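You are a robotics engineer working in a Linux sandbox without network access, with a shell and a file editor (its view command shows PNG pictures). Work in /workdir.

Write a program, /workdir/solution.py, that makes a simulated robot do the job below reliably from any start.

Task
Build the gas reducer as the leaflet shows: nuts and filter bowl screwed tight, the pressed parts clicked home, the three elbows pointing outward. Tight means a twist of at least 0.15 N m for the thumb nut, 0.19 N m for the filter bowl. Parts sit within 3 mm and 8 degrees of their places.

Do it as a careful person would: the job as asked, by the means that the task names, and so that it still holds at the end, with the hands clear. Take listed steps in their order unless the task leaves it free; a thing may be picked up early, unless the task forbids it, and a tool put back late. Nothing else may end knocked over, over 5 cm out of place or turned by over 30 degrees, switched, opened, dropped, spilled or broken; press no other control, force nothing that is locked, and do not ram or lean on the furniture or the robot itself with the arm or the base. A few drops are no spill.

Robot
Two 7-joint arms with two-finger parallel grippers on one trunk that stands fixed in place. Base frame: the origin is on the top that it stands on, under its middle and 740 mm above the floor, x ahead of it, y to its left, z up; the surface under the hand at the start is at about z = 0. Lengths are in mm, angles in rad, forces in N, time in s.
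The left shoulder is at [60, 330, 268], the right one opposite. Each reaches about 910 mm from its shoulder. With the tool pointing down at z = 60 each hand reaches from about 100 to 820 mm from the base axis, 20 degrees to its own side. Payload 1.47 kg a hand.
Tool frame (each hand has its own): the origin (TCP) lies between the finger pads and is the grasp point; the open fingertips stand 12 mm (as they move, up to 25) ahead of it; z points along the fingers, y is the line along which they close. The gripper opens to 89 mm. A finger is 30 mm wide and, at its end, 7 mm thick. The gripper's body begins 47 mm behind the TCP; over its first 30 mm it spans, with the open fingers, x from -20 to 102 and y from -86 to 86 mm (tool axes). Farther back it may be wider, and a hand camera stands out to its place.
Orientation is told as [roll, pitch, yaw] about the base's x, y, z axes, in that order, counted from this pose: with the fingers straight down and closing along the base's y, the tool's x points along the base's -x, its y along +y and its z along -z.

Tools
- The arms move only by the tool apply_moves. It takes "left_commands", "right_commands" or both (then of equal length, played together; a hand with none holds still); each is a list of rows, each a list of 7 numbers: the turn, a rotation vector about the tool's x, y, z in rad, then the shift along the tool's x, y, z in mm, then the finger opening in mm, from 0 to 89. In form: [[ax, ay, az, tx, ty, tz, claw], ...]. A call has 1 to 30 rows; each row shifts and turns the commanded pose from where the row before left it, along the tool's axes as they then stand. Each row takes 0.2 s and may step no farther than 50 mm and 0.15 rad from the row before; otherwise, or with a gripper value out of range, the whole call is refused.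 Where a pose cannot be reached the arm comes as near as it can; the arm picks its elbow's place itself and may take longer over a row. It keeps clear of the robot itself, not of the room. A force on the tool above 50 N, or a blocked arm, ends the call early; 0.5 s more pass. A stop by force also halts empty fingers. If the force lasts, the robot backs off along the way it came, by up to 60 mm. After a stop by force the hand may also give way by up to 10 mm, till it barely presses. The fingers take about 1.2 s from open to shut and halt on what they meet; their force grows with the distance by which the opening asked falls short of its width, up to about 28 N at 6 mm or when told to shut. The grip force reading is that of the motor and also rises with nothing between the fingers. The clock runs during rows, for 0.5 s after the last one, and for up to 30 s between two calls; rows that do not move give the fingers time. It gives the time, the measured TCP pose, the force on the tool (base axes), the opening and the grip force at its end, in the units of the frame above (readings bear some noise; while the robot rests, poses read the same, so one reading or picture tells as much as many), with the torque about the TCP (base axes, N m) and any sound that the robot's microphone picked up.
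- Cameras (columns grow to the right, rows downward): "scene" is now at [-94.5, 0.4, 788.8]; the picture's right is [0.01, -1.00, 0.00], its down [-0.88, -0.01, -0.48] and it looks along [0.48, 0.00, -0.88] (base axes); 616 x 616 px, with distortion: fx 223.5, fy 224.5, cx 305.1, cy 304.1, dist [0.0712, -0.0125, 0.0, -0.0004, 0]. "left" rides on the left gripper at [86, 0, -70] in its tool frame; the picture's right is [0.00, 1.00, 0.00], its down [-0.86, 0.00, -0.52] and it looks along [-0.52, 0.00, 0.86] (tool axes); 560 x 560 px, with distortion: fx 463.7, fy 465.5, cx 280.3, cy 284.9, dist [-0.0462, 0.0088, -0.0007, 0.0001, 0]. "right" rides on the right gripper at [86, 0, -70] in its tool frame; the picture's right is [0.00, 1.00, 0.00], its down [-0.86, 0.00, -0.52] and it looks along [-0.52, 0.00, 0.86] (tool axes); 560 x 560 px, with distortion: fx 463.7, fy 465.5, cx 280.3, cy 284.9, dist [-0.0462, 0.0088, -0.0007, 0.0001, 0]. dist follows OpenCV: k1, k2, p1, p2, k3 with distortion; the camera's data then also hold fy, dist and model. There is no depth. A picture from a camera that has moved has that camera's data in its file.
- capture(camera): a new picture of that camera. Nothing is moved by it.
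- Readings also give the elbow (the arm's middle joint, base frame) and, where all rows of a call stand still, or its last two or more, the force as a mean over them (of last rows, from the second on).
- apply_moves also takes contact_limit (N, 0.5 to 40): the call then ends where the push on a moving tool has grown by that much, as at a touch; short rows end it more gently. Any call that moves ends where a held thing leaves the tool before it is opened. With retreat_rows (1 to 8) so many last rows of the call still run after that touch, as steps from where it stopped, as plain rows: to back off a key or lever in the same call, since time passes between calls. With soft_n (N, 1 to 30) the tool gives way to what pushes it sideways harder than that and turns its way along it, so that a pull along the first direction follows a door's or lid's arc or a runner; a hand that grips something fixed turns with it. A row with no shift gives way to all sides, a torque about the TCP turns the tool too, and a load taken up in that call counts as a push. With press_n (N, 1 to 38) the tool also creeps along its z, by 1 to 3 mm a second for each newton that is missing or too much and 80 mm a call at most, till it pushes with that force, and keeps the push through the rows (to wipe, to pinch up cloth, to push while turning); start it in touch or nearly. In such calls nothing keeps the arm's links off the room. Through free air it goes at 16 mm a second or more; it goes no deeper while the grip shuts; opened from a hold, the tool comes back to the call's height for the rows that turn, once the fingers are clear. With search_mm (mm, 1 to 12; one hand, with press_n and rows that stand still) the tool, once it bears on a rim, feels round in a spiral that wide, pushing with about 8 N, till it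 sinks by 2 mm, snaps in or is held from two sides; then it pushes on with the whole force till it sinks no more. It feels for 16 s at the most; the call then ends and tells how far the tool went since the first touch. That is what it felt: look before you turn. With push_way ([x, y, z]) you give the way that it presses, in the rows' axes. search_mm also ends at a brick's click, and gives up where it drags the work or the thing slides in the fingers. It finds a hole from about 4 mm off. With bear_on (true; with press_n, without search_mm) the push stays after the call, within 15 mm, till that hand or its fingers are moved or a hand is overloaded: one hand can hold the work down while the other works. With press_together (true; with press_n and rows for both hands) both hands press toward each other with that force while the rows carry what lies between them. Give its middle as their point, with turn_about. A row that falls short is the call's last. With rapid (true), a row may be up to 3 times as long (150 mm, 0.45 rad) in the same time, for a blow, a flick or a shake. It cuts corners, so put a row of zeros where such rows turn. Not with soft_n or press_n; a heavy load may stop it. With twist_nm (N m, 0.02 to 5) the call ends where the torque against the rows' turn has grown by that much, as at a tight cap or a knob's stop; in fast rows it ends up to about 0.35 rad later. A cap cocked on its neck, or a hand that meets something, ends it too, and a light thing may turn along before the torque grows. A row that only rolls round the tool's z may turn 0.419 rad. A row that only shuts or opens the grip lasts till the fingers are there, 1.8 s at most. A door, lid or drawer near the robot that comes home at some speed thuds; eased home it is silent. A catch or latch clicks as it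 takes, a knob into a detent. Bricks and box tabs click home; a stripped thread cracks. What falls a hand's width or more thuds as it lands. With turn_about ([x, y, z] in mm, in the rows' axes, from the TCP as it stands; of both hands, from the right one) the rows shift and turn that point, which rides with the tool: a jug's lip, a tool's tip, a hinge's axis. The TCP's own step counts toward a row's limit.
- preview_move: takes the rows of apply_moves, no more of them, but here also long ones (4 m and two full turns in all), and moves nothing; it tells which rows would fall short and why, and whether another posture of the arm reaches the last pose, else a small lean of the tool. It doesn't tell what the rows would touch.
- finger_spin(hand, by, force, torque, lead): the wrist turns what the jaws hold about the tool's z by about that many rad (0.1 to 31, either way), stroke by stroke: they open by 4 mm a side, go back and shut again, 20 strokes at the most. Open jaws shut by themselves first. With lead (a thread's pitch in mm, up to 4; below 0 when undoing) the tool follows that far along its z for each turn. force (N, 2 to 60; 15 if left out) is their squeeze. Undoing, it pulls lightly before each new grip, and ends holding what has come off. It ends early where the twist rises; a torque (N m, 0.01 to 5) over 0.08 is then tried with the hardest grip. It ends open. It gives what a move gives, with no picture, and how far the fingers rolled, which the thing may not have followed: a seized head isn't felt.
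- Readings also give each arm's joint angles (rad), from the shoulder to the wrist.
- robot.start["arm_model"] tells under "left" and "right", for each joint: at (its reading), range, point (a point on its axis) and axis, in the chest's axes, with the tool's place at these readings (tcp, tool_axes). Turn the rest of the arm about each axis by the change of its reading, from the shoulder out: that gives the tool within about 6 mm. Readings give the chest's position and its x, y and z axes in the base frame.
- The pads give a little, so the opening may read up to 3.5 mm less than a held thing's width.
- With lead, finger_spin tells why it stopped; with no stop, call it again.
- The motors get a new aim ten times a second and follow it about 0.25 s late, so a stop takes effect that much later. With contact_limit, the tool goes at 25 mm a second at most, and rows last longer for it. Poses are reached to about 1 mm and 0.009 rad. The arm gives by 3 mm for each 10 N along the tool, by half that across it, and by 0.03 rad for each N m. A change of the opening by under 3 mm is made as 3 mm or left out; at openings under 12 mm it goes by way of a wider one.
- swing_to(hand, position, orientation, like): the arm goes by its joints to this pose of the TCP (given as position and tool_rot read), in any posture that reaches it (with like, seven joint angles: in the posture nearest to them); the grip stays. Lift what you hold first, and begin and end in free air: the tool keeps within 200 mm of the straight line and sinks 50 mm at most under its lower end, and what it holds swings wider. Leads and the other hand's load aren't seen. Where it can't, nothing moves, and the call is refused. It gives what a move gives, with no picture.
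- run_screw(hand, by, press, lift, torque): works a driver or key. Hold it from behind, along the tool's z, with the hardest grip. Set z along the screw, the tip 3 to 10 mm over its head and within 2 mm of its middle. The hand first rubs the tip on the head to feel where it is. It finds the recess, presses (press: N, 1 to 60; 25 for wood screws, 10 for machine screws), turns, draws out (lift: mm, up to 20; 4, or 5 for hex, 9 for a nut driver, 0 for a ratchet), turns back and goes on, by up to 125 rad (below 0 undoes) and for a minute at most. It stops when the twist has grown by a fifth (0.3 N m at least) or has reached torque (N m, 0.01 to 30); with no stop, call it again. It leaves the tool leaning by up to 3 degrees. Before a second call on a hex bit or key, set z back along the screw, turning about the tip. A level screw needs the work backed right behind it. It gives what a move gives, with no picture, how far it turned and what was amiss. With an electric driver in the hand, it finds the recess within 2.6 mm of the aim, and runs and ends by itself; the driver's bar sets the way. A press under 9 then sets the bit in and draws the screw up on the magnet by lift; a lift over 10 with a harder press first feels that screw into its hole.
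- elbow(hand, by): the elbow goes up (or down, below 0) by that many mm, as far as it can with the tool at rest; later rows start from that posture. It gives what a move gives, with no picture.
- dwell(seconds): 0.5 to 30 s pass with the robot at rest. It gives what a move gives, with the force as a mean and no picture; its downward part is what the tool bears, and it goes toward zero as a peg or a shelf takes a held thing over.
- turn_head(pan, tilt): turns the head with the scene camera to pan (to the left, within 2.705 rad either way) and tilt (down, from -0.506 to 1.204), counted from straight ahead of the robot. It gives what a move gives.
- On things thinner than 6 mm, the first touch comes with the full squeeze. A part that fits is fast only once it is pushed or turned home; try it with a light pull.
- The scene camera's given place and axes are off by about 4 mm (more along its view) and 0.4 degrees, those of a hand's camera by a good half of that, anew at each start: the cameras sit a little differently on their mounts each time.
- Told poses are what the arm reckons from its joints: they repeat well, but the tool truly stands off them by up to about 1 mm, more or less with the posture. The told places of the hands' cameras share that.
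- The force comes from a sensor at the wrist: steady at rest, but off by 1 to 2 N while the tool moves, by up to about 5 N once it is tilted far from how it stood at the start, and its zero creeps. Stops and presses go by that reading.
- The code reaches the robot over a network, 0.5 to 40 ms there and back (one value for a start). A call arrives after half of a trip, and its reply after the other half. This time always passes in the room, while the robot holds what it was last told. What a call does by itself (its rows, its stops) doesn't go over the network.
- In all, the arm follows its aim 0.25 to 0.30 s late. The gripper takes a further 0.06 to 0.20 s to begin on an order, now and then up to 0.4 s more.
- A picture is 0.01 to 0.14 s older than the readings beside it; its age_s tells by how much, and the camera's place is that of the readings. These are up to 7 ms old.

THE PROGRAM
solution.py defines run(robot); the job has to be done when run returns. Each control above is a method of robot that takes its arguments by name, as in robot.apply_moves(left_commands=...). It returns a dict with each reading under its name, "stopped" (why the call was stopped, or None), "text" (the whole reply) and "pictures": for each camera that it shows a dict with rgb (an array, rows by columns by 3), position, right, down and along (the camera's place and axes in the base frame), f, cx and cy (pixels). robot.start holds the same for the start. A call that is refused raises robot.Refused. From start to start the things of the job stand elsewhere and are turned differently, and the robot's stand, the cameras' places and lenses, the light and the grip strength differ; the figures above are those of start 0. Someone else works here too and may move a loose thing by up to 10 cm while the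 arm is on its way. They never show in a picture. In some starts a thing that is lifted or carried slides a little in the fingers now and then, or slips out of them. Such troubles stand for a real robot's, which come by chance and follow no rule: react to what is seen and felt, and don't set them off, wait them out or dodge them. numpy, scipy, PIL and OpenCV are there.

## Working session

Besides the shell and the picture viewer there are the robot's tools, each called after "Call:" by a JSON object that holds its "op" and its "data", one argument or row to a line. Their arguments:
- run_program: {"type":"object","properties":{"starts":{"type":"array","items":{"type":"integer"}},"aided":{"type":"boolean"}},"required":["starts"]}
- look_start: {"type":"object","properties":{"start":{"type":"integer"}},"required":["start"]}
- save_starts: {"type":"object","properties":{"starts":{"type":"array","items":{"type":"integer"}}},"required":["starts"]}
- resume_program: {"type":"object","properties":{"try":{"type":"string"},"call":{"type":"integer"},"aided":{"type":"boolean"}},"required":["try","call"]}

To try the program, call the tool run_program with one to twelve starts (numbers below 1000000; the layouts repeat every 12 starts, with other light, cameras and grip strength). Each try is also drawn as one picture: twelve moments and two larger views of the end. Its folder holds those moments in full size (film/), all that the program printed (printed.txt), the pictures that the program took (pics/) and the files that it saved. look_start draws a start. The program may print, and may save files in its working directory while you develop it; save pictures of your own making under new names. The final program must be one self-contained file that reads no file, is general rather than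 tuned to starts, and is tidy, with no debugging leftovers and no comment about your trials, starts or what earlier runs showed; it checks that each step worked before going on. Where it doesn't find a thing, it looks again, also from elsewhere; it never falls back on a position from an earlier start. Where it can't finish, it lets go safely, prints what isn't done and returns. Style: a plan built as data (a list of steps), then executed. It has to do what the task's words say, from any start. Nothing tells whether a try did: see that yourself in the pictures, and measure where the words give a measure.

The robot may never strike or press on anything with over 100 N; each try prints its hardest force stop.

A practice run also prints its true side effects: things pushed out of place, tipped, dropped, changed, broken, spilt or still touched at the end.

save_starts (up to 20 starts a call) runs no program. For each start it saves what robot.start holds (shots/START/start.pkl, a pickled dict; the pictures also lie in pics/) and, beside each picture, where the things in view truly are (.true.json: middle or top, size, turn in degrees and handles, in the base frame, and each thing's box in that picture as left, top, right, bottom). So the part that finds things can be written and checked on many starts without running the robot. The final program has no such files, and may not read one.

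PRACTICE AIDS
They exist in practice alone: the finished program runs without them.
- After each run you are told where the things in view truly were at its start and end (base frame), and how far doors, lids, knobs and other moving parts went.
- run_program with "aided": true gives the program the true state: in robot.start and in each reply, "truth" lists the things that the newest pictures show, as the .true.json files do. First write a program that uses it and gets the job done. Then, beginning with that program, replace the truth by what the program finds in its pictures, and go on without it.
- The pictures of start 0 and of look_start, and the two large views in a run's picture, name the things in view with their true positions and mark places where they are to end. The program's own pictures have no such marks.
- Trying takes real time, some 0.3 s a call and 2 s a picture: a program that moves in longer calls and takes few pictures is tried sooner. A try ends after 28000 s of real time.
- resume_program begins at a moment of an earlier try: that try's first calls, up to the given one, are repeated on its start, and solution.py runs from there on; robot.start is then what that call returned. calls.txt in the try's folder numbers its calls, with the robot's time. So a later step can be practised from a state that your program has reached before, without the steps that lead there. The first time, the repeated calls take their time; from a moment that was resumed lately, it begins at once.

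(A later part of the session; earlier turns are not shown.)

```bash
cd /workdir; cat dev/src/30_models.py; cat dev/harness.py dev/tools.py dev/sub.py dev/build.sh
```

```text
# ---------------------------------------------------------------- what stands on the table

# The body's frame: origin on the table under the middle of its rim, x toward the leaflet, y toward the filter.
STUDS = [(38.8, 38.8), (-38.8, -38.8), (-38.8, 38.8), (38.8, -38.8)]
INLET_PORT, SENSOR_PORT, GAS_PORT = (71.75, 18.8), (71.75, -17.0), (-71.7, 0.0)
WATER_PORTS = [(21.9, -79.6), (-21.9, -79.6)]
VALVE_SEAT, FORKS, FILTER_POST = (0.0, 16.9), (0.0, -12.0), (0.0, 87.4)
PLATE_TOP, PORT_TOP, RIM_TOP = 6.4, 40.8, 58.5

BODY = Shape(
    brick("blue", -91.5, 91.5, -111.4, 121.3, 0, PLATE_TOP),
    *(rod("grey", 8, PLATE_TOP, 12, x, y, drawn=False) for x in (-79, 79) for y in (-99, 109)),
    rod("grey", 44, PLATE_TOP, 29.5, drawn=False),
    lathe("grey", [(0, 30), (47.65, 30), (47.65, RIM_TOP), (38.2, RIM_TOP), (36.7, 57), (36.7, 53.75),
                   (30.7, 53.75), (30.7, 30.1), (0, 30.1)]),
    *(rod("grey", 10.35, PLATE_TOP, RIM_TOP, *stud) for stud in STUDS),
    *(rod("grey", 2.9, RIM_TOP, 72, *stud, bevel=1) for stud in STUDS),
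    *(brick("grey", 7.05 * side, 12.9 * side, -19.9, -4.1, 30.1, 45.8, drawn=False) for side in (-1, 1)),
    *(brick("grey", 7.05 * side, 12.9 * side, y, y + 3.4, 45.8, 52.6) for side in (-1, 1) for y in (-19.9, -7.5)),
    lathe("brass", [(11.85, 30.1), (11.85, 35.7), (7.7, 35.7), (6.45, 34.2), (6.45, 30.1)], *VALVE_SEAT),
    *(lathe("grey", [(11.15, 29), (11.15, PORT_TOP), (7.15, PORT_TOP), (5.85, 39.2), (5.85, 29)], *port)
      for port in (INLET_PORT, SENSOR_PORT, GAS_PORT, *WATER_PORTS)),
    *(brick("grey", *sides, PLATE_TOP, 29, drawn=False) for sides in
      ((-34.35, 34.35, -91.5, -35), (-83.2, -35, -12.7, 12.7), (35, 84.7, -30.9, 30.9), (-18.4, 18.4, 35, 87.4))),
    brick("brass", -8, 8, 107, 119, 10, 26, drawn=False),
    rod("grey", 20.95, PLATE_TOP, 32, *FILTER_POST),
    rod("brass", 14.6, 32, 37.8, *FILTER_POST, bevel=1),
    rod("grey", 3.75, 37.8, 75.5, *FILTER_POST, bevel=1.3),
    spacing=3)

BLOCK_TOP = 14.0
BLOCK_HOLES = [(25.8, 0), (-25.8, 0), (25.8, 57.3), (-25.8, 57.3), (-25.8, -57.3)]
BLOCK = Shape(brick("slate", -51.6, 51.6, -90, 90, 0, BLOCK_TOP),
              *(lathe("slate", [(8, BLOCK_TOP), (5.85, BLOCK_TOP), (5.85, 5)], *hole) for hole in BLOCK_HOLES),
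              spacing=3)

LEAFLET = Shape(wedge("white", 0, 150, 210, 0, 262), spacing=7)

ARM_FOOT = Shape(rod("white", 66, 0, 15), rod("white", 52, 15, 200), rod("white", 95, 200, 330),
                 brick("white", -95, 0, -25, 25, 0, 60), spacing=6)
ARM_LINK = Shape(lathe("white", [(80 * np.sin(a), -80 * np.cos(a)) for a in yaws(12)[:7]], sides=12), spacing=15)
HEAD_POLE = Shape(rod("grey", 51, 0, 60), rod("slate", 34, 60, 85), brick("slate", -35, 74, -27, 27, 85, 120),
                  rod("slate", 26, 0, 420).at(Pose((5, 0, 110), turn(EY * -0.35))), spacing=5)

ALONG_X, ALONG_Y = turn(EY * np.pi / 2), turn(EX * np.pi / 2)


def stem(colour):
    return lathe(colour, [(0, 0), (4.3, 0), (5.4, 1.1), (5.4, 9)])


def elbow(colour, barb):
    return Shape(stem(colour), rod(colour, 9.1, 9, 32.9, bevel=2.2),
                 rod(colour, barb, 6, 30.2, bevel=0.8).at(Pose((0, 0, 22.8), ALONG_X)))


@dataclass
class Pinch:
    """Where the pads may close on a part: round its middle, along way (or any way across a round part)."""
    middle: tuple
    width: float
    depth: float  # how far the pads may reach past the middle
    way: tuple = None
    aside: float = 0.0  # how far from the pads' centre line the part is to sit
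    squeeze: float = 8.0  # by how much the opening asked falls short of the width


@dataclass(eq=False)
class Kind:
    """A sort of part. Its frame is that of the assembly: z up, origin in the middle of the underside."""
    name: str
    shape: Shape
    pinches: list
    folds: int = 0  # how often it looks the same in one turn about z; 0 for a round part
    lies: bool = False  # whether it is likelier to lie than to stand
    reversible: bool = False  # whether either end may be up

    @cached_property
    def rests(self):
        """The turns in which it can lie on a table, one for each steady side."""
        planes = ConvexHull(self.shape.corners).equations
        centre = self.shape.weight_centre
        heights = -planes @ np.r_[centre, 1]
        feet = centre + planes[:, :3] * heights[:, None]
        steady = (np.c_[feet, np.ones(len(feet))] @ planes.T).max(1) < 0.01
        downs = []
        for down in planes[steady, :3][np.argsort(heights[steady])]:
            if self.folds != 1:
                down = turn(EZ * (wrap(heading(down), 2 * np.pi / (self.folds or 1e6)) - heading(down))) @ down
            if all(angle_between(down, other) > 0.5 for other in downs) and not (self.reversible and down[2] > 0.5):
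                downs.append(down)
        return [swing(down, -EZ) if down[2] < 0.9999 else DOWN for down in downs]

    def usual(self, rest):
        return abs(rest[2, 2]) < 0.3 and abs(rest[2, 0]) < (0.5 if self.folds else 2) if self.lies else rest[2, 2] > 0.99


BUNG = Kind("inlet bung", Shape(stem("yellow"), rod("yellow", 8.75, 9, 24, bevel=1)),
            [Pinch((0, 0, 21), 17.5, 6.5, squeeze=17.5), Pinch((0, 0, 12), 24, 6, (0, 0, 1))], lies=True)
SENSOR = Kind("temperature sensor",
              Shape(stem("brass"), rod("brass", 8.6, 9, 15), rod("green", 7.8, 15, 34.8, bevel=1.2)),
              [Pinch((0, 0, 27), 15.6, 6.5), Pinch((0, 0, 17.4), 34.8, 6, (0, 0, 1))], lies=True)
PIN = Kind("valve pin", Shape(rod("black", 5.85, 0, 2), rod("brass", 5.85, 2, 14.5, bevel=1)),
           [Pinch((0, 0, 11), 11.7, 3.8), Pinch((0, 0, 11), 11.7, 3.8, aside=4.6)])
LEVER = Kind("valve lever", Shape(brick("orange", -7.9, 36, -5.1, 5.1, 0, 7.5),
                                  rod("grey", 2.2, -13.8, 13.8).at(Pose((0, 0, 2.6), ALONG_Y))),
             [Pinch((24, 0, 4.5), 10.2, 3.3, (0, 1, 0)), Pinch((14.05, 0, 4.5), 43.9, 3.3, (1, 0, 0))], folds=1)
DIAPHRAGM = Kind("diaphragm", Shape(lathe("red", [(0, 0), (35.75, 0), (35.75, 2.2), (21.6, 2.2)]),
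                                    rod("grey", 21.6, 2.2, 4), rod("grey", 8.35, 4, 22, bevel=1.5)),
                 [Pinch((0, 0, 15), 16.7, 7)])
SPRING = Kind("main spring", Shape(tube("blue", 9.3, 12.15, 0, 29.7)), [Pinch((0, 0, 21), 24.3, 9)], reversible=True)
SPRING_SEAT = Kind("spring seat", Shape(rod("brass", 7.8, 0, 5), rod("brass", 12.4, 5, 14, bevel=1.1)),
                   [Pinch((0, 0, 10), 24.9, 4.5)])
COVER = Kind("cover", Shape(lathe("grey", [(0, 0), (46.8, 0), (46.8, 6.3), (31.7, 6.3), (18.6, 17), (18.6, 43),
                                           (17.6, 44), (0, 44)]), rod("brass", 6.8, 44, 53, bevel=1),
                            *(tube("grey", 3.45, 10.2, 0, 6.3, *stud) for stud in STUDS),
                            *(wedge("grey", -45, -18, 1.3, 6.3, 22).at(flat_pose(0, 0, 0, yaw)) for yaw in yaws(4))),
             [Pinch((0, 0, 33), 37.4, 12, way) for way in ((1, 1, 0), (1, -1, 0))], folds=4)
NUT = Kind("thumb nut", Shape(lathe("brass", [(3.1, 6), (3.1, 0), (6.2, 0), (6.2, 2.9), (9.3, 2.9), (10.05, 3.7),
                                              (10.05, 12.4), (9.3, 13.2), (3.1, 13.2), (3.1, 6)])),
           [Pinch((0, 0, 9), 20.1, 4.8)])
CAP = Kind("adjuster cap", Shape(lathe("red", [(0, 9), (7.2, 9), (7.2, 0), (10.3, 0), (10.3, 11.9), (9, 13.2),
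                                               (0, 13.2)])), [Pinch((0, 0, 8), 20.7, 5.5)])
ELEMENT = Kind("filter element", Shape(tube("grey", 4.6, 11.8, 0, 1.5), lathe("brass", [(11.5, 1.5), (11.5, 24.5)]),
                                       tube("grey", 4.6, 11.8, 24.5, 26)), [Pinch((0, 0, 18), 23.8, 8)], reversible=True)
MAGNET = Kind("ring magnet", Shape(tube("black", 4.6, 10.4, 0, 10)), [Pinch((0, 0, 6), 20.7, 4.3)], reversible=True)
BOWL = Kind("filter bowl", Shape(lathe("brass", [(0, 46), (15.2, 46), (15.2, 0), (18.75, 0), (18.75, 48.1),
                                                 (16.85, 50), (0, 50)])), [Pinch((0, 0, 37), 37.5, 12)], lies=True)
GAS_ELBOW, WATER_ELBOW = (
    Kind(name, elbow(colour, barb), [Pinch((0, 0, 24), 18.2, 10, (0, 1, 0)), Pinch((10.55, 0, 23.5), 39.3, 7, (1, 0, 0))],
         folds=1, lies=True) for name, colour, barb in (("gas elbow", "brass", 5.35), ("water elbow", "black", 6.65)))
KINDS = (BUNG, SENSOR, PIN, LEVER, DIAPHRAGM, SPRING, SPRING_SEAT, COVER, NUT, CAP, ELEMENT, MAGNET, BOWL,
         GAS_ELBOW, WATER_ELBOW)




# ================= development harness (not part of the final program)
import pickle as _pk, time as _tm, sys as _sys
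np.set_printoptions(precision=2, suppress=True, linewidth=170)
class _Tap:
    def __init__(s, robot):
        s._r = robot; s.start = robot.start; s.Refused = robot.Refused; s.n = 0; s.shots = []; s.f = open('log.txt', 'w'); s.truth = {}; s.t0=_tm.time(); s.wait=0
    def __getattr__(s, name):
        fn = getattr(s._r, name)
        def call(**kw):
            short = {k: (v if not k.endswith('commands') else (len(v), np.round(np.sum(v, 0)[:6], 2).tolist(), v[-1][6])) for k, v in kw.items()}
            t=_tm.time()
            try: r = fn(**kw)
            except s.Refused as e:
                s.f.write(f'REFUSED {name} {short} {e}\n'); raise
            finally: s.wait+=_tm.time()-t
            s.n += 1
            h = kw.get('hand') or next((k[:-9] for k in kw if k.endswith('_commands')), None)
            extra = [l for l in r['text'].split('\n') if not l.startswith(('left_', 'right_', 'time', 'chest', 'head', 'left joints', 'right joints'))]
            st = ''
            if h and h + '_position' in r:
                st = ' '.join(str(r[h + '_' + k]).replace(' ', '') for k in ('position', 'tool_rot', 'wrist_force', 'moment', 'grip_width', 'grip_force')) + ' q' + str(np.round(r[h + '_joint angles'], 1).tolist()).replace(' ', '')
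            if name == 'capture': st = f'#{len(s.shots)}'; extra = []; s.shots.append(dict(n=s.n, cam=kw['camera'], truth=r.get('truth')))
            s.f.write(f"{s.n} t{r.get('time')} {name} {str(short).replace(' ','').replace('_commands','')} -> {st} {' | '.join(extra)}\n"); s.f.flush()
            return r
        return call
_TAP = None
_look = Arm.look
def _look2(self):
    v = _look(self); v.index = len(_TAP.shots) - 1; v.truth = _TAP.shots[-1]['truth']
    _TAP.shots[-1].update(tool=(self.pose.p, self.pose.R), opening=self.width, q=self.q, mount=(self.mount.error.p, self.mount.error.R), by=_sys._getframe(1).f_code.co_name)
    return v
Arm.look = _look2
_prepare = Job.prepare
def _prepare2(self):
    _prepare(self); P = lambda p: (p.p, p.R)
    _pk.dump(dict(start={k: v for k, v in self.robot.start.items() if k != 'pictures'}, outline=self.outline, fixtures={n: P(self.fixtures[s]) for n, s in (('BODY', BODY), ('BLOCK', BLOCK), ('LEAFLET', LEAFLET)) if s in self.fixtures},
                  loose=[(p.kind.name, P(p.pose), p.whole) for p in self.loose]), open('state.pkl', 'wb'))
Job.prepare = _prepare2
_print = print
def print(*a, quiet=False, sep=" "):
    if _TAP: _TAP.f.write('## ' + ' '.join(map(str, a)) + '\n'); _TAP.f.flush()
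    if not quiet: _print(*a, sep=sep)
def dbg(*a): print(*a, quiet=True)
_inner = run
def run(robot):
    global _TAP
    _TAP = _Tap(robot)
    try: _inner(_TAP)
    finally:
        _pk.dump(_TAP.shots, open('shots.pkl', 'wb')); print(f'real {_tm.time()-_TAP.t0:.0f}s, in calls {_TAP.wait:.0f}s, pictures {len(_TAP.shots)}')
import glob,pickle,sys,os,json,time
for _f in sorted(glob.glob('/workdir/dev/src/*.py')): exec(compile(open(_f).read(),_f,'exec'))
np.set_printoptions(precision=2,suppress=True,linewidth=170)
def load(f): return pickle.load(open(f,'rb'))
def campose(d):
    U,_,V=np.linalg.svd(np.array([d['right'],d['down'],d['along']]).T); return Pose(d['position'],U@V)
def Kof(d): return np.array([[d['f'],0,d['cx']],[0,d['fy'],d['cy']],[0,0,1]])
def proj(d,P,corr=None):
    C=campose(d) if corr is None else campose(d)@corr
    X=C.inv(np.reshape(P,(-1,3)));x,y=X[:,0]/X[:,2],X[:,1]/X[:,2];k1,k2,p1,p2,k3=d['dist'];r=x*x+y*y;g=1+r*(k1+r*(k2+r*k3))
    return np.c_[d['f']*(x*g+2*p1*x*y+p2*(r+2*x*x))+d['cx'],d['fy']*(y*g+p1*(r+2*y*y)+2*p2*x*y)+d['cy']]
def ortho(d,o,ex,ey,xr,yr,s=6,step=10,corr=None,gamma=1,label=''):
    xs=np.arange(xr[0],xr[1],1/s);ys=np.arange(yr[1],yr[0],-1/s);X,Y=np.meshgrid(xs,ys)
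    uv=proj(d,o+X[...,None]*ex+Y[...,None]*ey,corr).reshape(*X.shape,2).astype(np.float32)
    im=cv2.remap(np.ascontiguousarray(d['rgb'][...,::-1]),uv[...,0],uv[...,1],cv2.INTER_CUBIC)
    im=(255*(im/255.)**gamma).astype(np.uint8);ov=im.copy()
    for x in np.arange(np.ceil(xr[0]/step)*step,xr[1],step): c=int(round((x-xr[0])*s));cv2.line(ov,(c,0),(c,9999),(255,255,0),1)
    for y in np.arange(np.ceil(yr[0]/step)*step,yr[1],step): c=int(round((yr[1]-y)*s));cv2.line(ov,(0,c),(9999,c),(255,255,0),1)
    im=cv2.addWeighted(im,.7,ov,.3,0)
    for x in np.arange(np.ceil(xr[0]/step)*step,xr[1],step): cv2.putText(im,'%g'%x,(int((x-xr[0])*s)+1,im.shape[0]-3),0,.38,(0,0,255),1)
    for y in np.arange(np.ceil(yr[0]/step)*step,yr[1],step): cv2.putText(im,'%g'%y,(1,int((yr[1]-y)*s)-1),0,.38,(0,0,255),1)
    cv2.putText(im,label,(40,14),0,.5,(0,255,255),1)
    return im
def mont(ims,c=3,o='/tmp/a.png',s=1):
    h=max(i.shape[0] for i in ims);w=max(i.shape[1] for i in ims);c=min(c,len(ims));r=-(-len(ims)//c)
    W=np.zeros((h*r,w*c,3),np.uint8)
    for k,i in enumerate(ims): W[k//c*h:k//c*h+i.shape[0],k%c*w:k%c*w+i.shape[1]]=i
    if s!=1: W=cv2.resize(W,None,fx=s,fy=s,interpolation=cv2.INTER_AREA)
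    cv2.imwrite(o,W)
def toolpose(st,h): return Pose(st[h+'_position'],Rotation.from_euler('xyz',st[h+'_tool_rot']).as_matrix()@DOWN)
def rundir(n,start=None):
    return sorted(glob.glob(f'/workdir/runs/{int(n):03d}_start{"*" if start is None else start}'))[0]
class Run:
    def __init__(s,n,start=None):
        s.dir=rundir(n,start); s.shots=load(s.dir+'/shots.pkl')
        s.files=sorted((f for f in glob.glob(s.dir+'/pics/*.png') if not os.path.basename(f).startswith('000_')),key=lambda f:int(os.path.basename(f).split('_')[0]))
        assert len(s.files)==len(s.shots),(len(s.files),len(s.shots))
        s.mounts={h:Mount() for h in('left','right','scene')}
        for sh in s.shots:
            if 'mount' in sh: s.mounts[sh['cam']].error=Pose(*sh['mount']);s.mounts[sh['cam']].zoom=sh.get('zoom',1)
    def pic(s,i):
        d=json.load(open(s.files[i][:-3]+'json'));d['rgb']=cv2.imread(s.files[i])[...,::-1];return d
    def view(s,i):
        sh=s.shots[i];v=View(s.pic(i),s.mounts[sh['cam']],Pose(*sh['tool']) if 'tool' in sh else None,sh.get('opening'));v.index=i;v.truth=sh['truth'];return v
    def show(s,idx,c=4,sc=.7,o='/tmp/a.png',crop=None,z=1):
        ims=[]
        for i in idx:
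            im=cv2.imread(s.files[i])
            if s.shots[i]['cam']!='scene': im=im[::-1,::-1]
            if crop: im=im[crop[1]:crop[3],crop[0]:crop[2]]
            im=cv2.resize(np.ascontiguousarray(im),None,fx=sc,fy=sc,interpolation=cv2.INTER_AREA if sc<1 else cv2.INTER_CUBIC)
            cv2.putText(im,f"{i} {s.shots[i].get('by','')}",(3,14),0,.5,(0,255,255),1);ims.append(im)
        mont(ims,c,o)
def overlay(v,things,z=2,centre=None,half=None,others=(),label='',raw=False):
    im=v.rgb[...,::-1]
    o=np.zeros(2)
    if centre is not None:
        c=v.project(np.array([centre]))[0];o=np.round(c-half);im=cv2.warpAffine(im,np.array([[1,0,-o[0]],[0,1,-o[1]]]),(2*half,2*half))
    im=cv2.resize(np.ascontiguousarray(im),None,fx=z,fy=z,interpolation=cv2.INTER_CUBIC)
    im=(255*(im/255.)**.8).astype(np.uint8)
    for k,(sh,po) in enumerate([] if raw else things):
        i=v.contour(sh,po,[t for j,t in enumerate(things) if j!=k]+list(others))
        for u in ((v.project(po(sh.points[i]))-o+.5)*z-.5).round().astype(int):
            if 0<=u[0]<im.shape[1] and 0<=u[1]<im.shape[0]: im[u[1]:u[1]+1+(z>1),u[0]:u[0]+1+(z>1)]=[(0,255,0),(255,0,255),(255,255,0)][k%3]
    if v.tool: im=np.ascontiguousarray(im[::-1,::-1])
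    cv2.putText(im,label,(3,14),0,.45,(0,0,0),3);cv2.putText(im,label,(3,14),0,.45,(0,255,255),1)
    return im
def vortho(r,i,*a,**k):
    m=r.mounts[r.shots[i]['cam']];d=r.pic(i);return ortho(d,*a,corr=m.error,**k)
def fitparams(make,par,groups,free,reaches=(4,3,2,2),prior=.02):
    """groups: list of (views,pose,others). Fits the named shape parameters."""
    global spread
    par=dict(par);sp=spread
    for reach in reaches:
        log=[]
        def rec(a,b,s):
            p,o,l=sp(a,b,s);log.append((o,((p-a[o])*(b-a)[o]).sum(1)/((b-a)[o]**2).sum(1),l));return p,o,l
        spread=rec;sh=make(**par)
        D=[]
        for k in free:
            it=iter(log)
            def rep(a,b,s):
                o,t,l=next(it);return a[o]+(b-a)[o]*t[:,None],o,l
            spread=rep;D.append((make(**{**par,k:par[k]+.01}).points-sh.points)/.01)
        spread=sp;Js=[];rs=[];ws=[]
        for views,pose,others in groups:
            for v in views:
                i=v.contour(sh,pose,others);m=v.match(sh,pose,i,reach);r=m.misses(pose,Pose());P=m.points;J=[]
                for d in D: m.points=P+d[i]*.01;J.append((m.misses(pose,Pose())-r)/.01)
                Js.append(np.array(J).T);rs.append(r);ws.append(m.trust*m.lengths)
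        J=np.vstack(Js);r=np.concatenate(rs);w0=np.concatenate(ws);left=r
        for _ in range(4):
            w=w0/(1+(left/(.35*reach))**2)**2;st=-np.linalg.solve((J.T*w)@J+np.eye(len(free))*prior*100,(J.T*w)@r);left=r+J@st
        for k,s in zip(free,st): par[k]=round(par[k]+float(s),2)
    return par
def cal0(r):
    B,M=load('/workdir/dev/cal0z.pkl')
    for h in M: r.mounts[h].error=Pose(*M[h][:2])
    return r
KN={k.name:k for k in list(globals().values()) if isinstance(k,Kind)};KN['reducer cover']=COVER
def truths(r):
    T=[]
    for sh in r.shots:
        for t in sh['truth'] or []:
            if not any(t['name']==u['name'] and norm(np.subtract(t['centre'],u['centre']))<5 for u in T): T.append(t)
    return T
class FakeRobot:
    class Refused(Exception): pass
    def __init__(s,start): s.start=start
def jobof(n,start):
    S=load(rundir(n,start)+'/state.pkl');j=Job(FakeRobot(S['start']));j.outline=S['outline']
    j.fixtures={globals()[k]:Pose(*v) for k,v in S['fixtures'].items()}
    j.loose=[Part(KN[k],Pose(*p),{KN[k]:1.},w) for k,p,w in S['loose']];return j
def sub(f,a,b):
    import glob
    f=glob.glob('/workdir/dev/src/'+f+'*')[0]
    s=open(f).read(); assert s.count(a)==1,(f,a,s.count(a)); open(f,'w').write(s.replace(a,b))
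#!/bin/bash
# build.sh [experiment.py]: development build with the logging harness
cd /workdir; cat dev/src/*.py $1 dev/harness.py > solution.py; python3 -m py_compile solution.py
```

```bash
cd /workdir; cat dev/src/20_view.py dev/src/35_scan.py
```

```text
# ---------------------------------------------------------------- pictures

LENS_PLACE = vec(86, 0, -70)
LENS_WAY = unit(vec(-0.52, 0, 0.86))
LENS_TILT = angle_between(LENS_WAY, EZ)
TONES = np.array([(1 / 3, 1 / 3, 1 / 3), (1.5, -1.5, 0), (0.5, 0.5, -1)], np.float32)  # lightness, red, yellow

# Each colour runs from shade to glare through these tints (see View.tints).
COLOURS = {
    "wood": [(-1.1, 0.02, 0.03), (0, 0, 0), (0.25, -0.02, -0.03)],
    "brass": [(-1.9, 0.25, 0.6), (-1, 0.22, 0.85), (-0.6, 0.07, 0.48), (0.2, 0.05, 0.44), (0.45, -0.13, 0.2),
              (0.55, -0.16, -0.2)],
    "yellow": [(-0.5, 0.1, 1.2), (0, 0.06, 1.1), (0.1, 0.05, 0.8), (0.3, 0, 0.5)],
    "green": [(-1.2, -0.45, 0.1), (-0.4, -0.66, 0.12), (0, -0.4, -0.08)],
    "red": [(-1.3, 0.6, -0.15), (-0.7, 0.8, -0.12), (-0.6, 0.6, -0.18), (-0.2, 0.4, -0.2)],
    "orange": [(-1.3, 0.5, 0.5), (-0.8, 0.33, 0.2), (0.1, 0.3, 0.18), (0.4, 0.08, 0.06)],
    "blue": [(-1.7, -0.35, -0.5), (-0.7, -0.52, -0.65), (-0.6, -0.36, -0.48), (-0.1, -0.3, -0.42)],
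    "grey": [(-0.9, -0.14, -0.23), (0.55, -0.17, -0.26)],
    "black": [(-2.1, -0.1, -0.17), (-0.7, -0.15, -0.27)],
    "slate": [(-1.4, -0.16, -0.26), (-0.3, -0.19, -0.3)],
    "white": [(-0.2, -0.13, -0.19), (0.5, -0.14, -0.22)],
}
TINT_SPREAD, TINT_LEAST, TINT_MOST = vec(0.36, 0.06, 0.09), vec(-2.6, -1, -0.9), vec(1, 1.2, 1.7)


def tint_cells(tints):
    cells = (np.clip(tints, TINT_LEAST, TINT_MOST) - TINT_LEAST) * (3 / TINT_SPREAD)
    return tuple(np.moveaxis(cells.round().astype(np.int16), -1, 0))


@lru_cache(maxsize=None)
def likeness_table(colour):
    line = np.array(COLOURS[colour], float)
    elsewhere = np.ones(np.add(tint_cells(TINT_MOST), 1), bool)
    elsewhere[tint_cells(spread(line[:-1], line[1:], 0.01)[0])] = False
    return np.exp(-(ndimage.distance_transform_edt(elsewhere) / 5) ** 3).astype(np.float32)


def viewpoint(target, distance, yaw, tilt=LENS_TILT):
    """The tool pose from which the hand's camera has the target in the middle of its picture."""
    R = attitude(yaw, tilt)
    return Pose(target - R @ (LENS_PLACE + LENS_WAY * distance), R)


@dataclass
class Mount:
    """How a camera truly sits, in the frame in which it is told to sit, and how it shows the table's wood."""
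    error: Pose = field(default_factory=Pose)
    wood: tuple = (5.0, 0.16, 0.28)


class View:
    def __init__(self, picture, mount, tool=None, opening=None):
        self.rgb = np.ascontiguousarray(picture["rgb"], np.uint8)
        u, _, v = np.linalg.svd(np.array([picture[name] for name in ("right", "down", "along")], float).T)
        self.told = Pose(picture["position"], u @ v)
        self.focal = vec(picture["f"], picture.get("fy", picture["f"]))
        self.centre = vec(picture["cx"], picture["cy"])
        self.dist = np.array(picture.get("dist", np.zeros(5)), float)
        self.size = vec(*self.rgb.shape[1::-1])
        self.mount, self.tool, self.opening = mount, tool, opening

    @property
    def pose(self):
        return self.told @ self.mount.error

    def within(self, frame):
        """The same picture, with its camera placed in another frame."""
        view = copy.copy(self)
        view.told, view.tool = frame.inv @ self.told, frame.inv @ self.tool
        return view

    def pixels(self, local):
        depth = np.maximum(local[..., 2], 1.0)
        x, y = np.clip(local[..., 0] / depth, -1.6, 1.6), np.clip(local[..., 1] / depth, -1.6, 1.6)
        k1, k2, p1, p2, k3 = self.dist
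        r = x * x + y * y
        gain = 1 + r * (k1 + r * (k2 + r * k3))
        bent = (x * gain + 2 * p1 * x * y + p2 * (r + 2 * x * x), y * gain + p1 * (r + 2 * y * y) + 2 * p2 * x * y)
        return np.stack(bent, -1) * self.focal + self.centre

    def project(self, points):
        return self.pixels(self.pose.inv(points))

    def rays(self, pixels):
        ideal = (np.asarray(pixels, float).reshape(-1, 1, 2) - self.centre) / self.focal
        flat = cv2.undistortPoints(ideal, np.eye(3), self.dist)[:, 0]
        return unit(np.c_[flat, np.ones(len(flat))]) @ self.pose.R.T

    def on_level(self, pixels, height=0.0):
        rays, eye = self.rays(pixels), self.pose.p
        return eye + rays * ((height - eye[2]) / np.minimum(rays[:, 2:], -1e-3))

    @cached_property
    def soft(self):
        return cv2.GaussianBlur(self.rgb.astype(np.float32), (0, 0), 0.6)

    @cached_property
    def tints(self):
        """Lightness, red over green and green over blue: logarithms, counted from those of the table's wood."""
        red, green, blue = np.log(cv2.GaussianBlur(self.soft, (0, 0), 0.6) + 8).transpose(2, 0, 1)
        tints = np.dstack([green, red - green, green - blue])
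        wooden = (np.abs(tints - (5.0, 0.16, 0.28)) < (0.7, 0.1, 0.1)).all(2)
        if wooden.mean() > 0.08:
            self.mount.wood = np.median(tints[wooden], axis=0)
        return tint_cells(tints - self.mount.wood)

    def likeness(self, colour):
        return likeness_table(colour)[self.tints]

    def covered(self, pieces, margin):
        """A mask of the pixels within the margin of any of the (piece, pose) pairs."""
        mask = np.zeros(self.rgb.shape[:2], np.uint8)
        for piece, pose in pieces:
            local = (self.pose.inv @ pose)(piece.dots)
            local = local[(np.abs(local[:, :2]) < 1.6 * local[:, 2:]).all(1)]
            if len(local) > 2:
                cv2.fillConvexPoly(mask, cv2.convexHull(self.pixels(local).round().astype(np.int32)), 1)
        return cv2.dilate(mask, np.ones((2 * margin + 1,) * 2)) > 0

    @property
    def fingers(self):
        return [(finger_shape(round(self.opening * 2) / 2, 0.9), self.tool)] if self.tool else []

    def sample(self, image, pixels):
        if not pixels.size:
            return np.zeros(pixels.shape[:-1] + image.shape[2:])
        flat = pixels.reshape(-1, pixels.shape[-2], 2).astype(np.float32)
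        values = cv2.remap(image, flat, None, cv2.INTER_LINEAR, borderMode=cv2.BORDER_REPLICATE)
        return values.reshape(pixels.shape[:-1] + image.shape[2:])

    def sees(self, points, things=()):
        """Which points are in the picture and hidden neither by the fingers nor by the (shape, pose) pairs."""
        pixels = self.project(points)
        seen = ((pixels > 3) & (pixels < self.size - 4)).all(1) & (self.pose.inv(points)[:, 2] > 20)
        for shape, pose in [*things, *self.fingers]:
            back = pose.inv
            seen[seen] = ~shape.hides(back(self.pose.p), back(points[seen]))
        return seen

    def contour(self, shape, pose, others=()):
        """The indices of the shape's edge points that show as an outline or a crease."""
        sight = unit(pose.inv(self.pose.p) - shape.points)
        left, right = (sight * shape.left).sum(1) > 0, (sight * shape.right).sum(1) > 0
        picks = np.flatnonzero((left != right) | (shape.sharp & left))
        return picks[self.sees(pose(shape.points[picks]), [(shape, pose), *others])]

    def edge_profiles(self, points, ways, reach):
        """The strength of the picture's edges across each projected edge point, in steps of half a pixel."""
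        pixels = self.project(points)
        along = self.project(points + ways * 0.1) - pixels
        scale = np.linalg.norm(along, axis=1) * 10
        along = unit(along)
        across = along[:, ::-1] * (-1, 1)
        offsets = np.arange(-round(reach * 2) - 2, round(reach * 2) + 3) / 2
        lines = pixels[:, None] + across[:, None] * offsets[:, None]
        rgb = sum(self.sample(self.soft, lines + along[:, None] * s) for s in (-1.3, 0, 1.3)) / 3
        level = ndimage.uniform_filter1d(rgb, 15, axis=1, mode="nearest")[:, 1:-1] + 18
        change = ((rgb[:, 2:] - rgb[:, :-2]) / level) @ TONES.T
        return pixels, across, scale, offsets[1:-1], np.linalg.norm(change, axis=2)

    def match(self, shape, pose, picks, reach):
        """Pairs the picked edge points with the likeliest edge of the picture within reach."""
        points = shape.points[picks]
        pixels, across, scale, offsets, strength = self.edge_profiles(pose(points), shape.ways[picks] @ pose.R.T, reach)
        before, here, after = strength[:, :-2], strength[:, 1:-1], strength[:, 2:]
        liking = np.sqrt(here) * ((here >= before) & (here > after)) * np.exp(-(offsets[1:-1] / reach) ** 2)
        rows, best = np.arange(len(points)), liking.argmax(1)
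        a, b, c = before[rows, best], here[rows, best], after[rows, best]
        shift = offsets[1:-1][best] + np.clip(0.25 * (a - c) / np.minimum(a - 2 * b + c, -1e-9), -0.25, 0.25)
        trust = np.clip((b - 0.015) / 0.06, 0, 1) * (liking[rows, best] > 0)
        return Matches(self, points, pixels + across * shift[:, None], across, trust, shape.lengths[picks] * scale)


@dataclass
class Matches:
    view: View
    points: np.ndarray
    pixels: np.ndarray
    across: np.ndarray
    trust: np.ndarray
    lengths: np.ndarray

    def misses(self, pose, error):
        local = ((self.view.pose @ error).inv @ pose)(self.points)
        return ((self.view.pixels(local) - self.pixels) * self.across).sum(1)


@dataclass
class Fit:
    pose: Pose
    score: float
    shown: float


def fit(shape, pose, views, freedom, reaches=(8, 5, 3, 2), others=(), axes=None, mount=None):
    """Lays the shape's edges on those of the pictures.

    freedom is how far the pose is expected to be off: three shifts and three turns along the given axes.
    With mount, that camera's place on the hand is corrected as well. The score is the share of edges found.
    """
    axes = np.eye(3) if axes is None else axes
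    sigma = np.r_[freedom, (3, 3, 3, 0.005, 0.005, 0.005) if mount else np.zeros(6)]
    free = np.flatnonzero(sigma)
    total = np.zeros(len(free))

    def moved(step):
        d = np.zeros(12)
        d[free] = step * sigma[free]
        there = pose.turned(axes @ d[3:6], pose(shape.middle)).shifted(axes @ d[:3])
        return there, Pose(d[6:9], turn(d[9:]))

    def misses(step):
        return np.concatenate([m.misses(*moved(step)) for m in matches])

    for reach in reaches:
        picks = [view.contour(shape, pose, others) for view in views]
        if sum(map(len, picks)) < 6:
            return Fit(pose, 0.0, 0.0)
        for _ in range(2):
            matches = [view.match(shape, pose, pick, reach) for view, pick in zip(views, picks)]
            trust, lengths = (np.concatenate([getattr(m, name) for m in matches]) for name in ("trust", "lengths"))
            step = np.zeros(len(free))
            left = miss = misses(step)
            if not len(free):
                break
            J = np.stack([misses(row * 1e-3) - miss for row in np.eye(len(free))], 1) / 1e-3
            for _ in range(4):
                weight = 0.1 * trust * lengths / (1 + (left / (0.3 * reach)) ** 2) ** 2
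                step = -np.linalg.solve((J.T * weight) @ J + np.eye(len(free)), (J.T * weight) @ miss + total)
                left = miss + J @ step
            total += step
            pose, error = moved(step)
            if mount:
                mount.error = mount.error @ error
    return Fit(pose, float((trust * lengths * np.exp(-(left / 1.4) ** 2)).sum() / lengths.sum()), float(lengths.sum()))


# ---------------------------------------------------------------- finding things in a picture

@dataclass(eq=False)
class Part:
    kind: Kind
    pose: Pose
    odds: dict = field(default_factory=dict)  # how well each kind matches what was seen, 1 for the best
    whole: bool = True
    view: View = None

    @property
    def thing(self):
        return self.kind.shape, self.pose

    @property
    def middle(self):
        return self.pose(self.kind.shape.middle)

    def overlaps(self, other):
        return norm((self.middle - other.middle)[:2]) < 0.6 * (self.kind.shape.radius + other.kind.shape.radius)


def pieces_of(things):
    return [(piece, pose) for shape, pose in things for piece in shape.pieces]


def table_outline(view):
    """The corners of the wooden top."""
    grid = np.stack(np.meshgrid(np.arange(-300, 1100, 5), np.arange(-1200, 1200, 5), 0.0), -1)[:, :, 0]
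    wood = ndimage.binary_opening(view.sample(view.likeness("wood"), view.project(grid)) > 0.6, iterations=3)
    labels, count = ndimage.label(wood)
    if not count:
        return None
    largest = labels == np.bincount(labels[wood]).argmax()
    return cv2.boxPoints(cv2.minAreaRect(grid[largest][:, :2].astype(np.float32)))


def floor_under(point, fixtures):
    """The height of what a loose part at this point lies on."""
    for shape, pose in fixtures:
        ground = shape.pieces[0].corners.reshape(-1, 3)
        x, y, _ = pose.inv(point)
        if shape in (BODY, BLOCK) and (ground.min(0)[:2] < (x, y)).all() and ((x, y) < ground.max(0)[:2]).all():
            return float(ground[:, 2].max())
    return 0.0


def refit(kind, pose, views, reaches, others=(), rocking=0.0):
    """Fits a part that rests on something; with rocking it may also stand higher, lower or aslant."""
    spins = kind.folds or abs(pose.axis[2]) < 0.98
    freedom = (5, 5, rocking * 20, rocking, rocking, 0.2 if spins else 0)
    return fit(kind.shape, pose, views, freedom, reaches, others)


class Scan:
    """A picture set against what is known to be in it; screens hide the table, fixtures may have parts on them."""

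    def __init__(self, view, outline, screens, fixtures=()):
        self.view, self.fixtures = view, list(fixtures)
        self.open = self.on_table(outline) & ~view.covered(pieces_of([*screens, *view.fingers]), 6 if view.tool else 2)
        self.open[[0, -1]] = self.open[:, [0, -1]] = False
        self.backdrop = view.likeness("wood")
        pieces = pieces_of(fixtures)
        for colour in {piece.colour for piece, _ in pieces}:
            there = view.covered([(piece, pose) for piece, pose in pieces if piece.colour == colour], 3)
            alike = ("grey", "black", "white", colour)
            self.backdrop = np.maximum(self.backdrop, there * np.minimum(sum(map(view.likeness, alike)), 1))
        self.gain = lru_cache(maxsize=None)(self.gain)

    def on_table(self, outline):
        columns, rows = (np.arange(1.5, size, 4) for size in self.view.size)
        points = self.view.on_level(np.stack(np.meshgrid(columns, rows), -1))[:, :2] - outline.mean(0)
        sides = np.diff(outline[:3], axis=0)
        inside = (np.abs(points @ unit(sides).T) < np.linalg.norm(sides, axis=1) / 2 - 12).all(1)
        return np.kron(inside.reshape(len(rows), -1), np.ones((4, 4), bool))

    def shows(self, points, margin=4):
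        """Which points are in plain sight, with so many pixels to spare."""
        room = cv2.distanceTransform(self.open.astype(np.uint8), cv2.DIST_L2, 3)
        return (self.view.sample(room, self.view.project(points)) > margin) & self.view.sees(points, self.fixtures)

    def gain(self, colour):
        """How much better this colour accounts for each pixel than what is known."""
        return (0.8 * self.view.likeness(colour) + 0.2 - self.backdrop) * self.open

    def placings(self, shape, turns, near, reach, floor=0.0):
        """For each turn of the shape: the area that it accounts for at best within reach, and its pose there."""
        view = self.view
        points, normals, colours, _ = shape.patches
        centre, eye = view.project(near[None])[0], view.pose.p
        cell = shape.spacing * 1.3
        step = cell * view.focal[0] / view.pose.inv(vec(*near[:2], shape.half[2]))[2]
        half, slide = int(shape.radius * 1.5 / cell) + 1, int(reach / cell) + 1
        offsets = np.arange(-half - slide, half + slide + 1) * step
        grid = np.stack(np.meshgrid(offsets, offsets), -1) + centre
        gains = [sum(view.sample(self.gain(colour), grid + np.multiply(shift, step)) / 4
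                     for shift in itertools.product((-0.25, 0.25), repeat=2)) for colour in shape.palette]
        for R in turns:
            height = shape.resting(R, near, floor)(shape.middle)[2]
            pose = shape.resting(R, eye + (near - eye) * (height - eye[2]) / (near[2] - eye[2]), floor)
            facing = ((pose.inv(eye) - points) * normals).sum(1) > 0
            local = (view.pose.inv @ pose)(points[facing])
            order = np.argsort(-local[:, 2])
            i, j = np.clip(((view.pixels(local[order]) - centre) / step).round().astype(int) + half, 0, 2 * half).T
            stamp = np.full((2 * half + 1,) * 2, -1)
            stamp[j, i] = colours[facing][order]
            areas = sum(cv2.matchTemplate(gain, np.float32(stamp == k), cv2.TM_CCORR) for k, gain in enumerate(gains))
            _, area, _, place = cv2.minMaxLoc(areas)
            middle = view.on_level(centre + np.subtract(place, slide) * step, height)[0]
            yield area * cell ** 2, shape.resting(R, middle, floor)

    def worth(self, shape, pose):
        """The area that the shape accounts for in this pose, and the area that it shows."""
        points, normals, colours, areas = shape.patches
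        areas = areas * (unit(pose.inv(self.view.pose.p) - points) * normals).sum(1)
        shown = areas > 0
        shown[shown] = self.view.sees(pose(points[shown]), [(shape, pose), *self.fixtures])
        pixels = self.view.project(pose(points[shown]))
        gains = sum(self.view.sample(self.gain(name), pixels) * (colours[shown] == k)
                    for k, name in enumerate(shape.palette))
        return float(gains @ areas[shown]), float(areas[shown].sum())

    def locate(self, shape, places):
        """The fit of a large thing that stands roughly square to the robot and near one of the places."""
        turns = [turn(EZ * yaw) for yaw in np.linspace(-0.6, 0.6, 13)]
        hits = [max(self.placings(shape, turns[::3], place, 110), key=first) for place in places]
        fits = []
        for _, pose in sorted(hits, key=first)[-6:]:
            area, pose = max(self.placings(shape, turns, pose(shape.middle), 40), key=first)
            found = fit(shape, pose, [self.view], (15, 15, 0, 0, 0, 0.1), (5, 3, 2))
            fits.append((area * found.score ** 2, found))
        return max(fits, key=first)[1]

    def identify(self, blob, kinds):
        """The part that best accounts for a patch of pixels, if any does."""
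        view = self.view
        pixels = np.argwhere(blob)[:, ::-1]
        near = view.on_level(pixels.mean(0), 10)[0]
        floor = floor_under(near, self.fixtures)
        scale = view.focal[0] / view.pose.inv(near)[2]
        area, reach = len(pixels) / scale ** 2, np.ptp(pixels, axis=0).max() / scale / 2 + 6
        hits = []
        for kind in kinds:
            alike = np.max([self.gain(colour)[blob] for colour in kind.shape.palette], 0).mean()
            if alike < 0.33 or kind.shape.radius ** 2 > 6 * area:
                continue
            for rest in kind.rests:
                count = 1 if abs(rest[2, 2]) > 0.99 and not kind.folds else 24
                turns = [turn(EZ * yaw) @ rest for yaw in yaws(count)[:6 if kind.folds * rest[2, 2] > 3.9 else None]]
                usual = kind.usual(rest)
                found = sorted(self.placings(kind.shape, turns, near, reach, floor), key=first, reverse=True)
                other_way = [hit for hit in found if norm(rotvec(hit[1].R.T @ found[0][1].R)) > 2.5]
                hits += [(worth * (1 if usual else 0.88), kind, pose, usual) for worth, pose in found[:1] + other_way[:1]]
        hits.sort(key=first, reverse=True)
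        fits = []
        for rough, kind, pose, usual in hits[:8]:
            if rough > max(0.72 * hits[0][0], 25):
                found = refit(kind, pose, [view], (2 + 2 * scale, 2 + scale, 2), self.fixtures)
                worth, shown = self.worth(kind.shape, found.pose)
                if worth > 0.3 * shown and found.score > 0.25:
                    fits.append((worth * (0.3 + found.score) * (1 if usual else 0.88), kind, found.pose))
        if not fits:
            return None
        best, kind, pose = max(fits, key=first)
        odds = {other: worth / best for worth, other, _ in sorted(fits, key=first)}
        return Part(kind, pose, odds, bool(self.open[ndimage.binary_dilation(blob, iterations=4)].all()))

    def parts(self, kinds):
        colours = {colour for kind in kinds for colour in kind.shape.palette}
        strange = cv2.GaussianBlur(np.max([self.gain(colour) for colour in colours], 0), (0, 0), 1.2)
        left, found = strange > 0.3, []
        least = 25 * (self.view.focal[0] / self.view.pose.p[2]) ** 2
        for _ in range(30):
            labels, count = ndimage.label(left)
            sizes = np.bincount(labels[left], minlength=1)
            if sizes.max() < least:
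                break
            blob = labels == sizes.argmax()
            part = self.identify(blob, kinds)
            taken = self.view.covered(pieces_of([part.thing]), 3) if part else blob
            if part and (taken & blob).any():
                found.append(part)
                for colour in colours:
                    self.gain(colour)[taken] = 0
            left &= ~(taken if (taken & blob).any() else blob)
        return found
```

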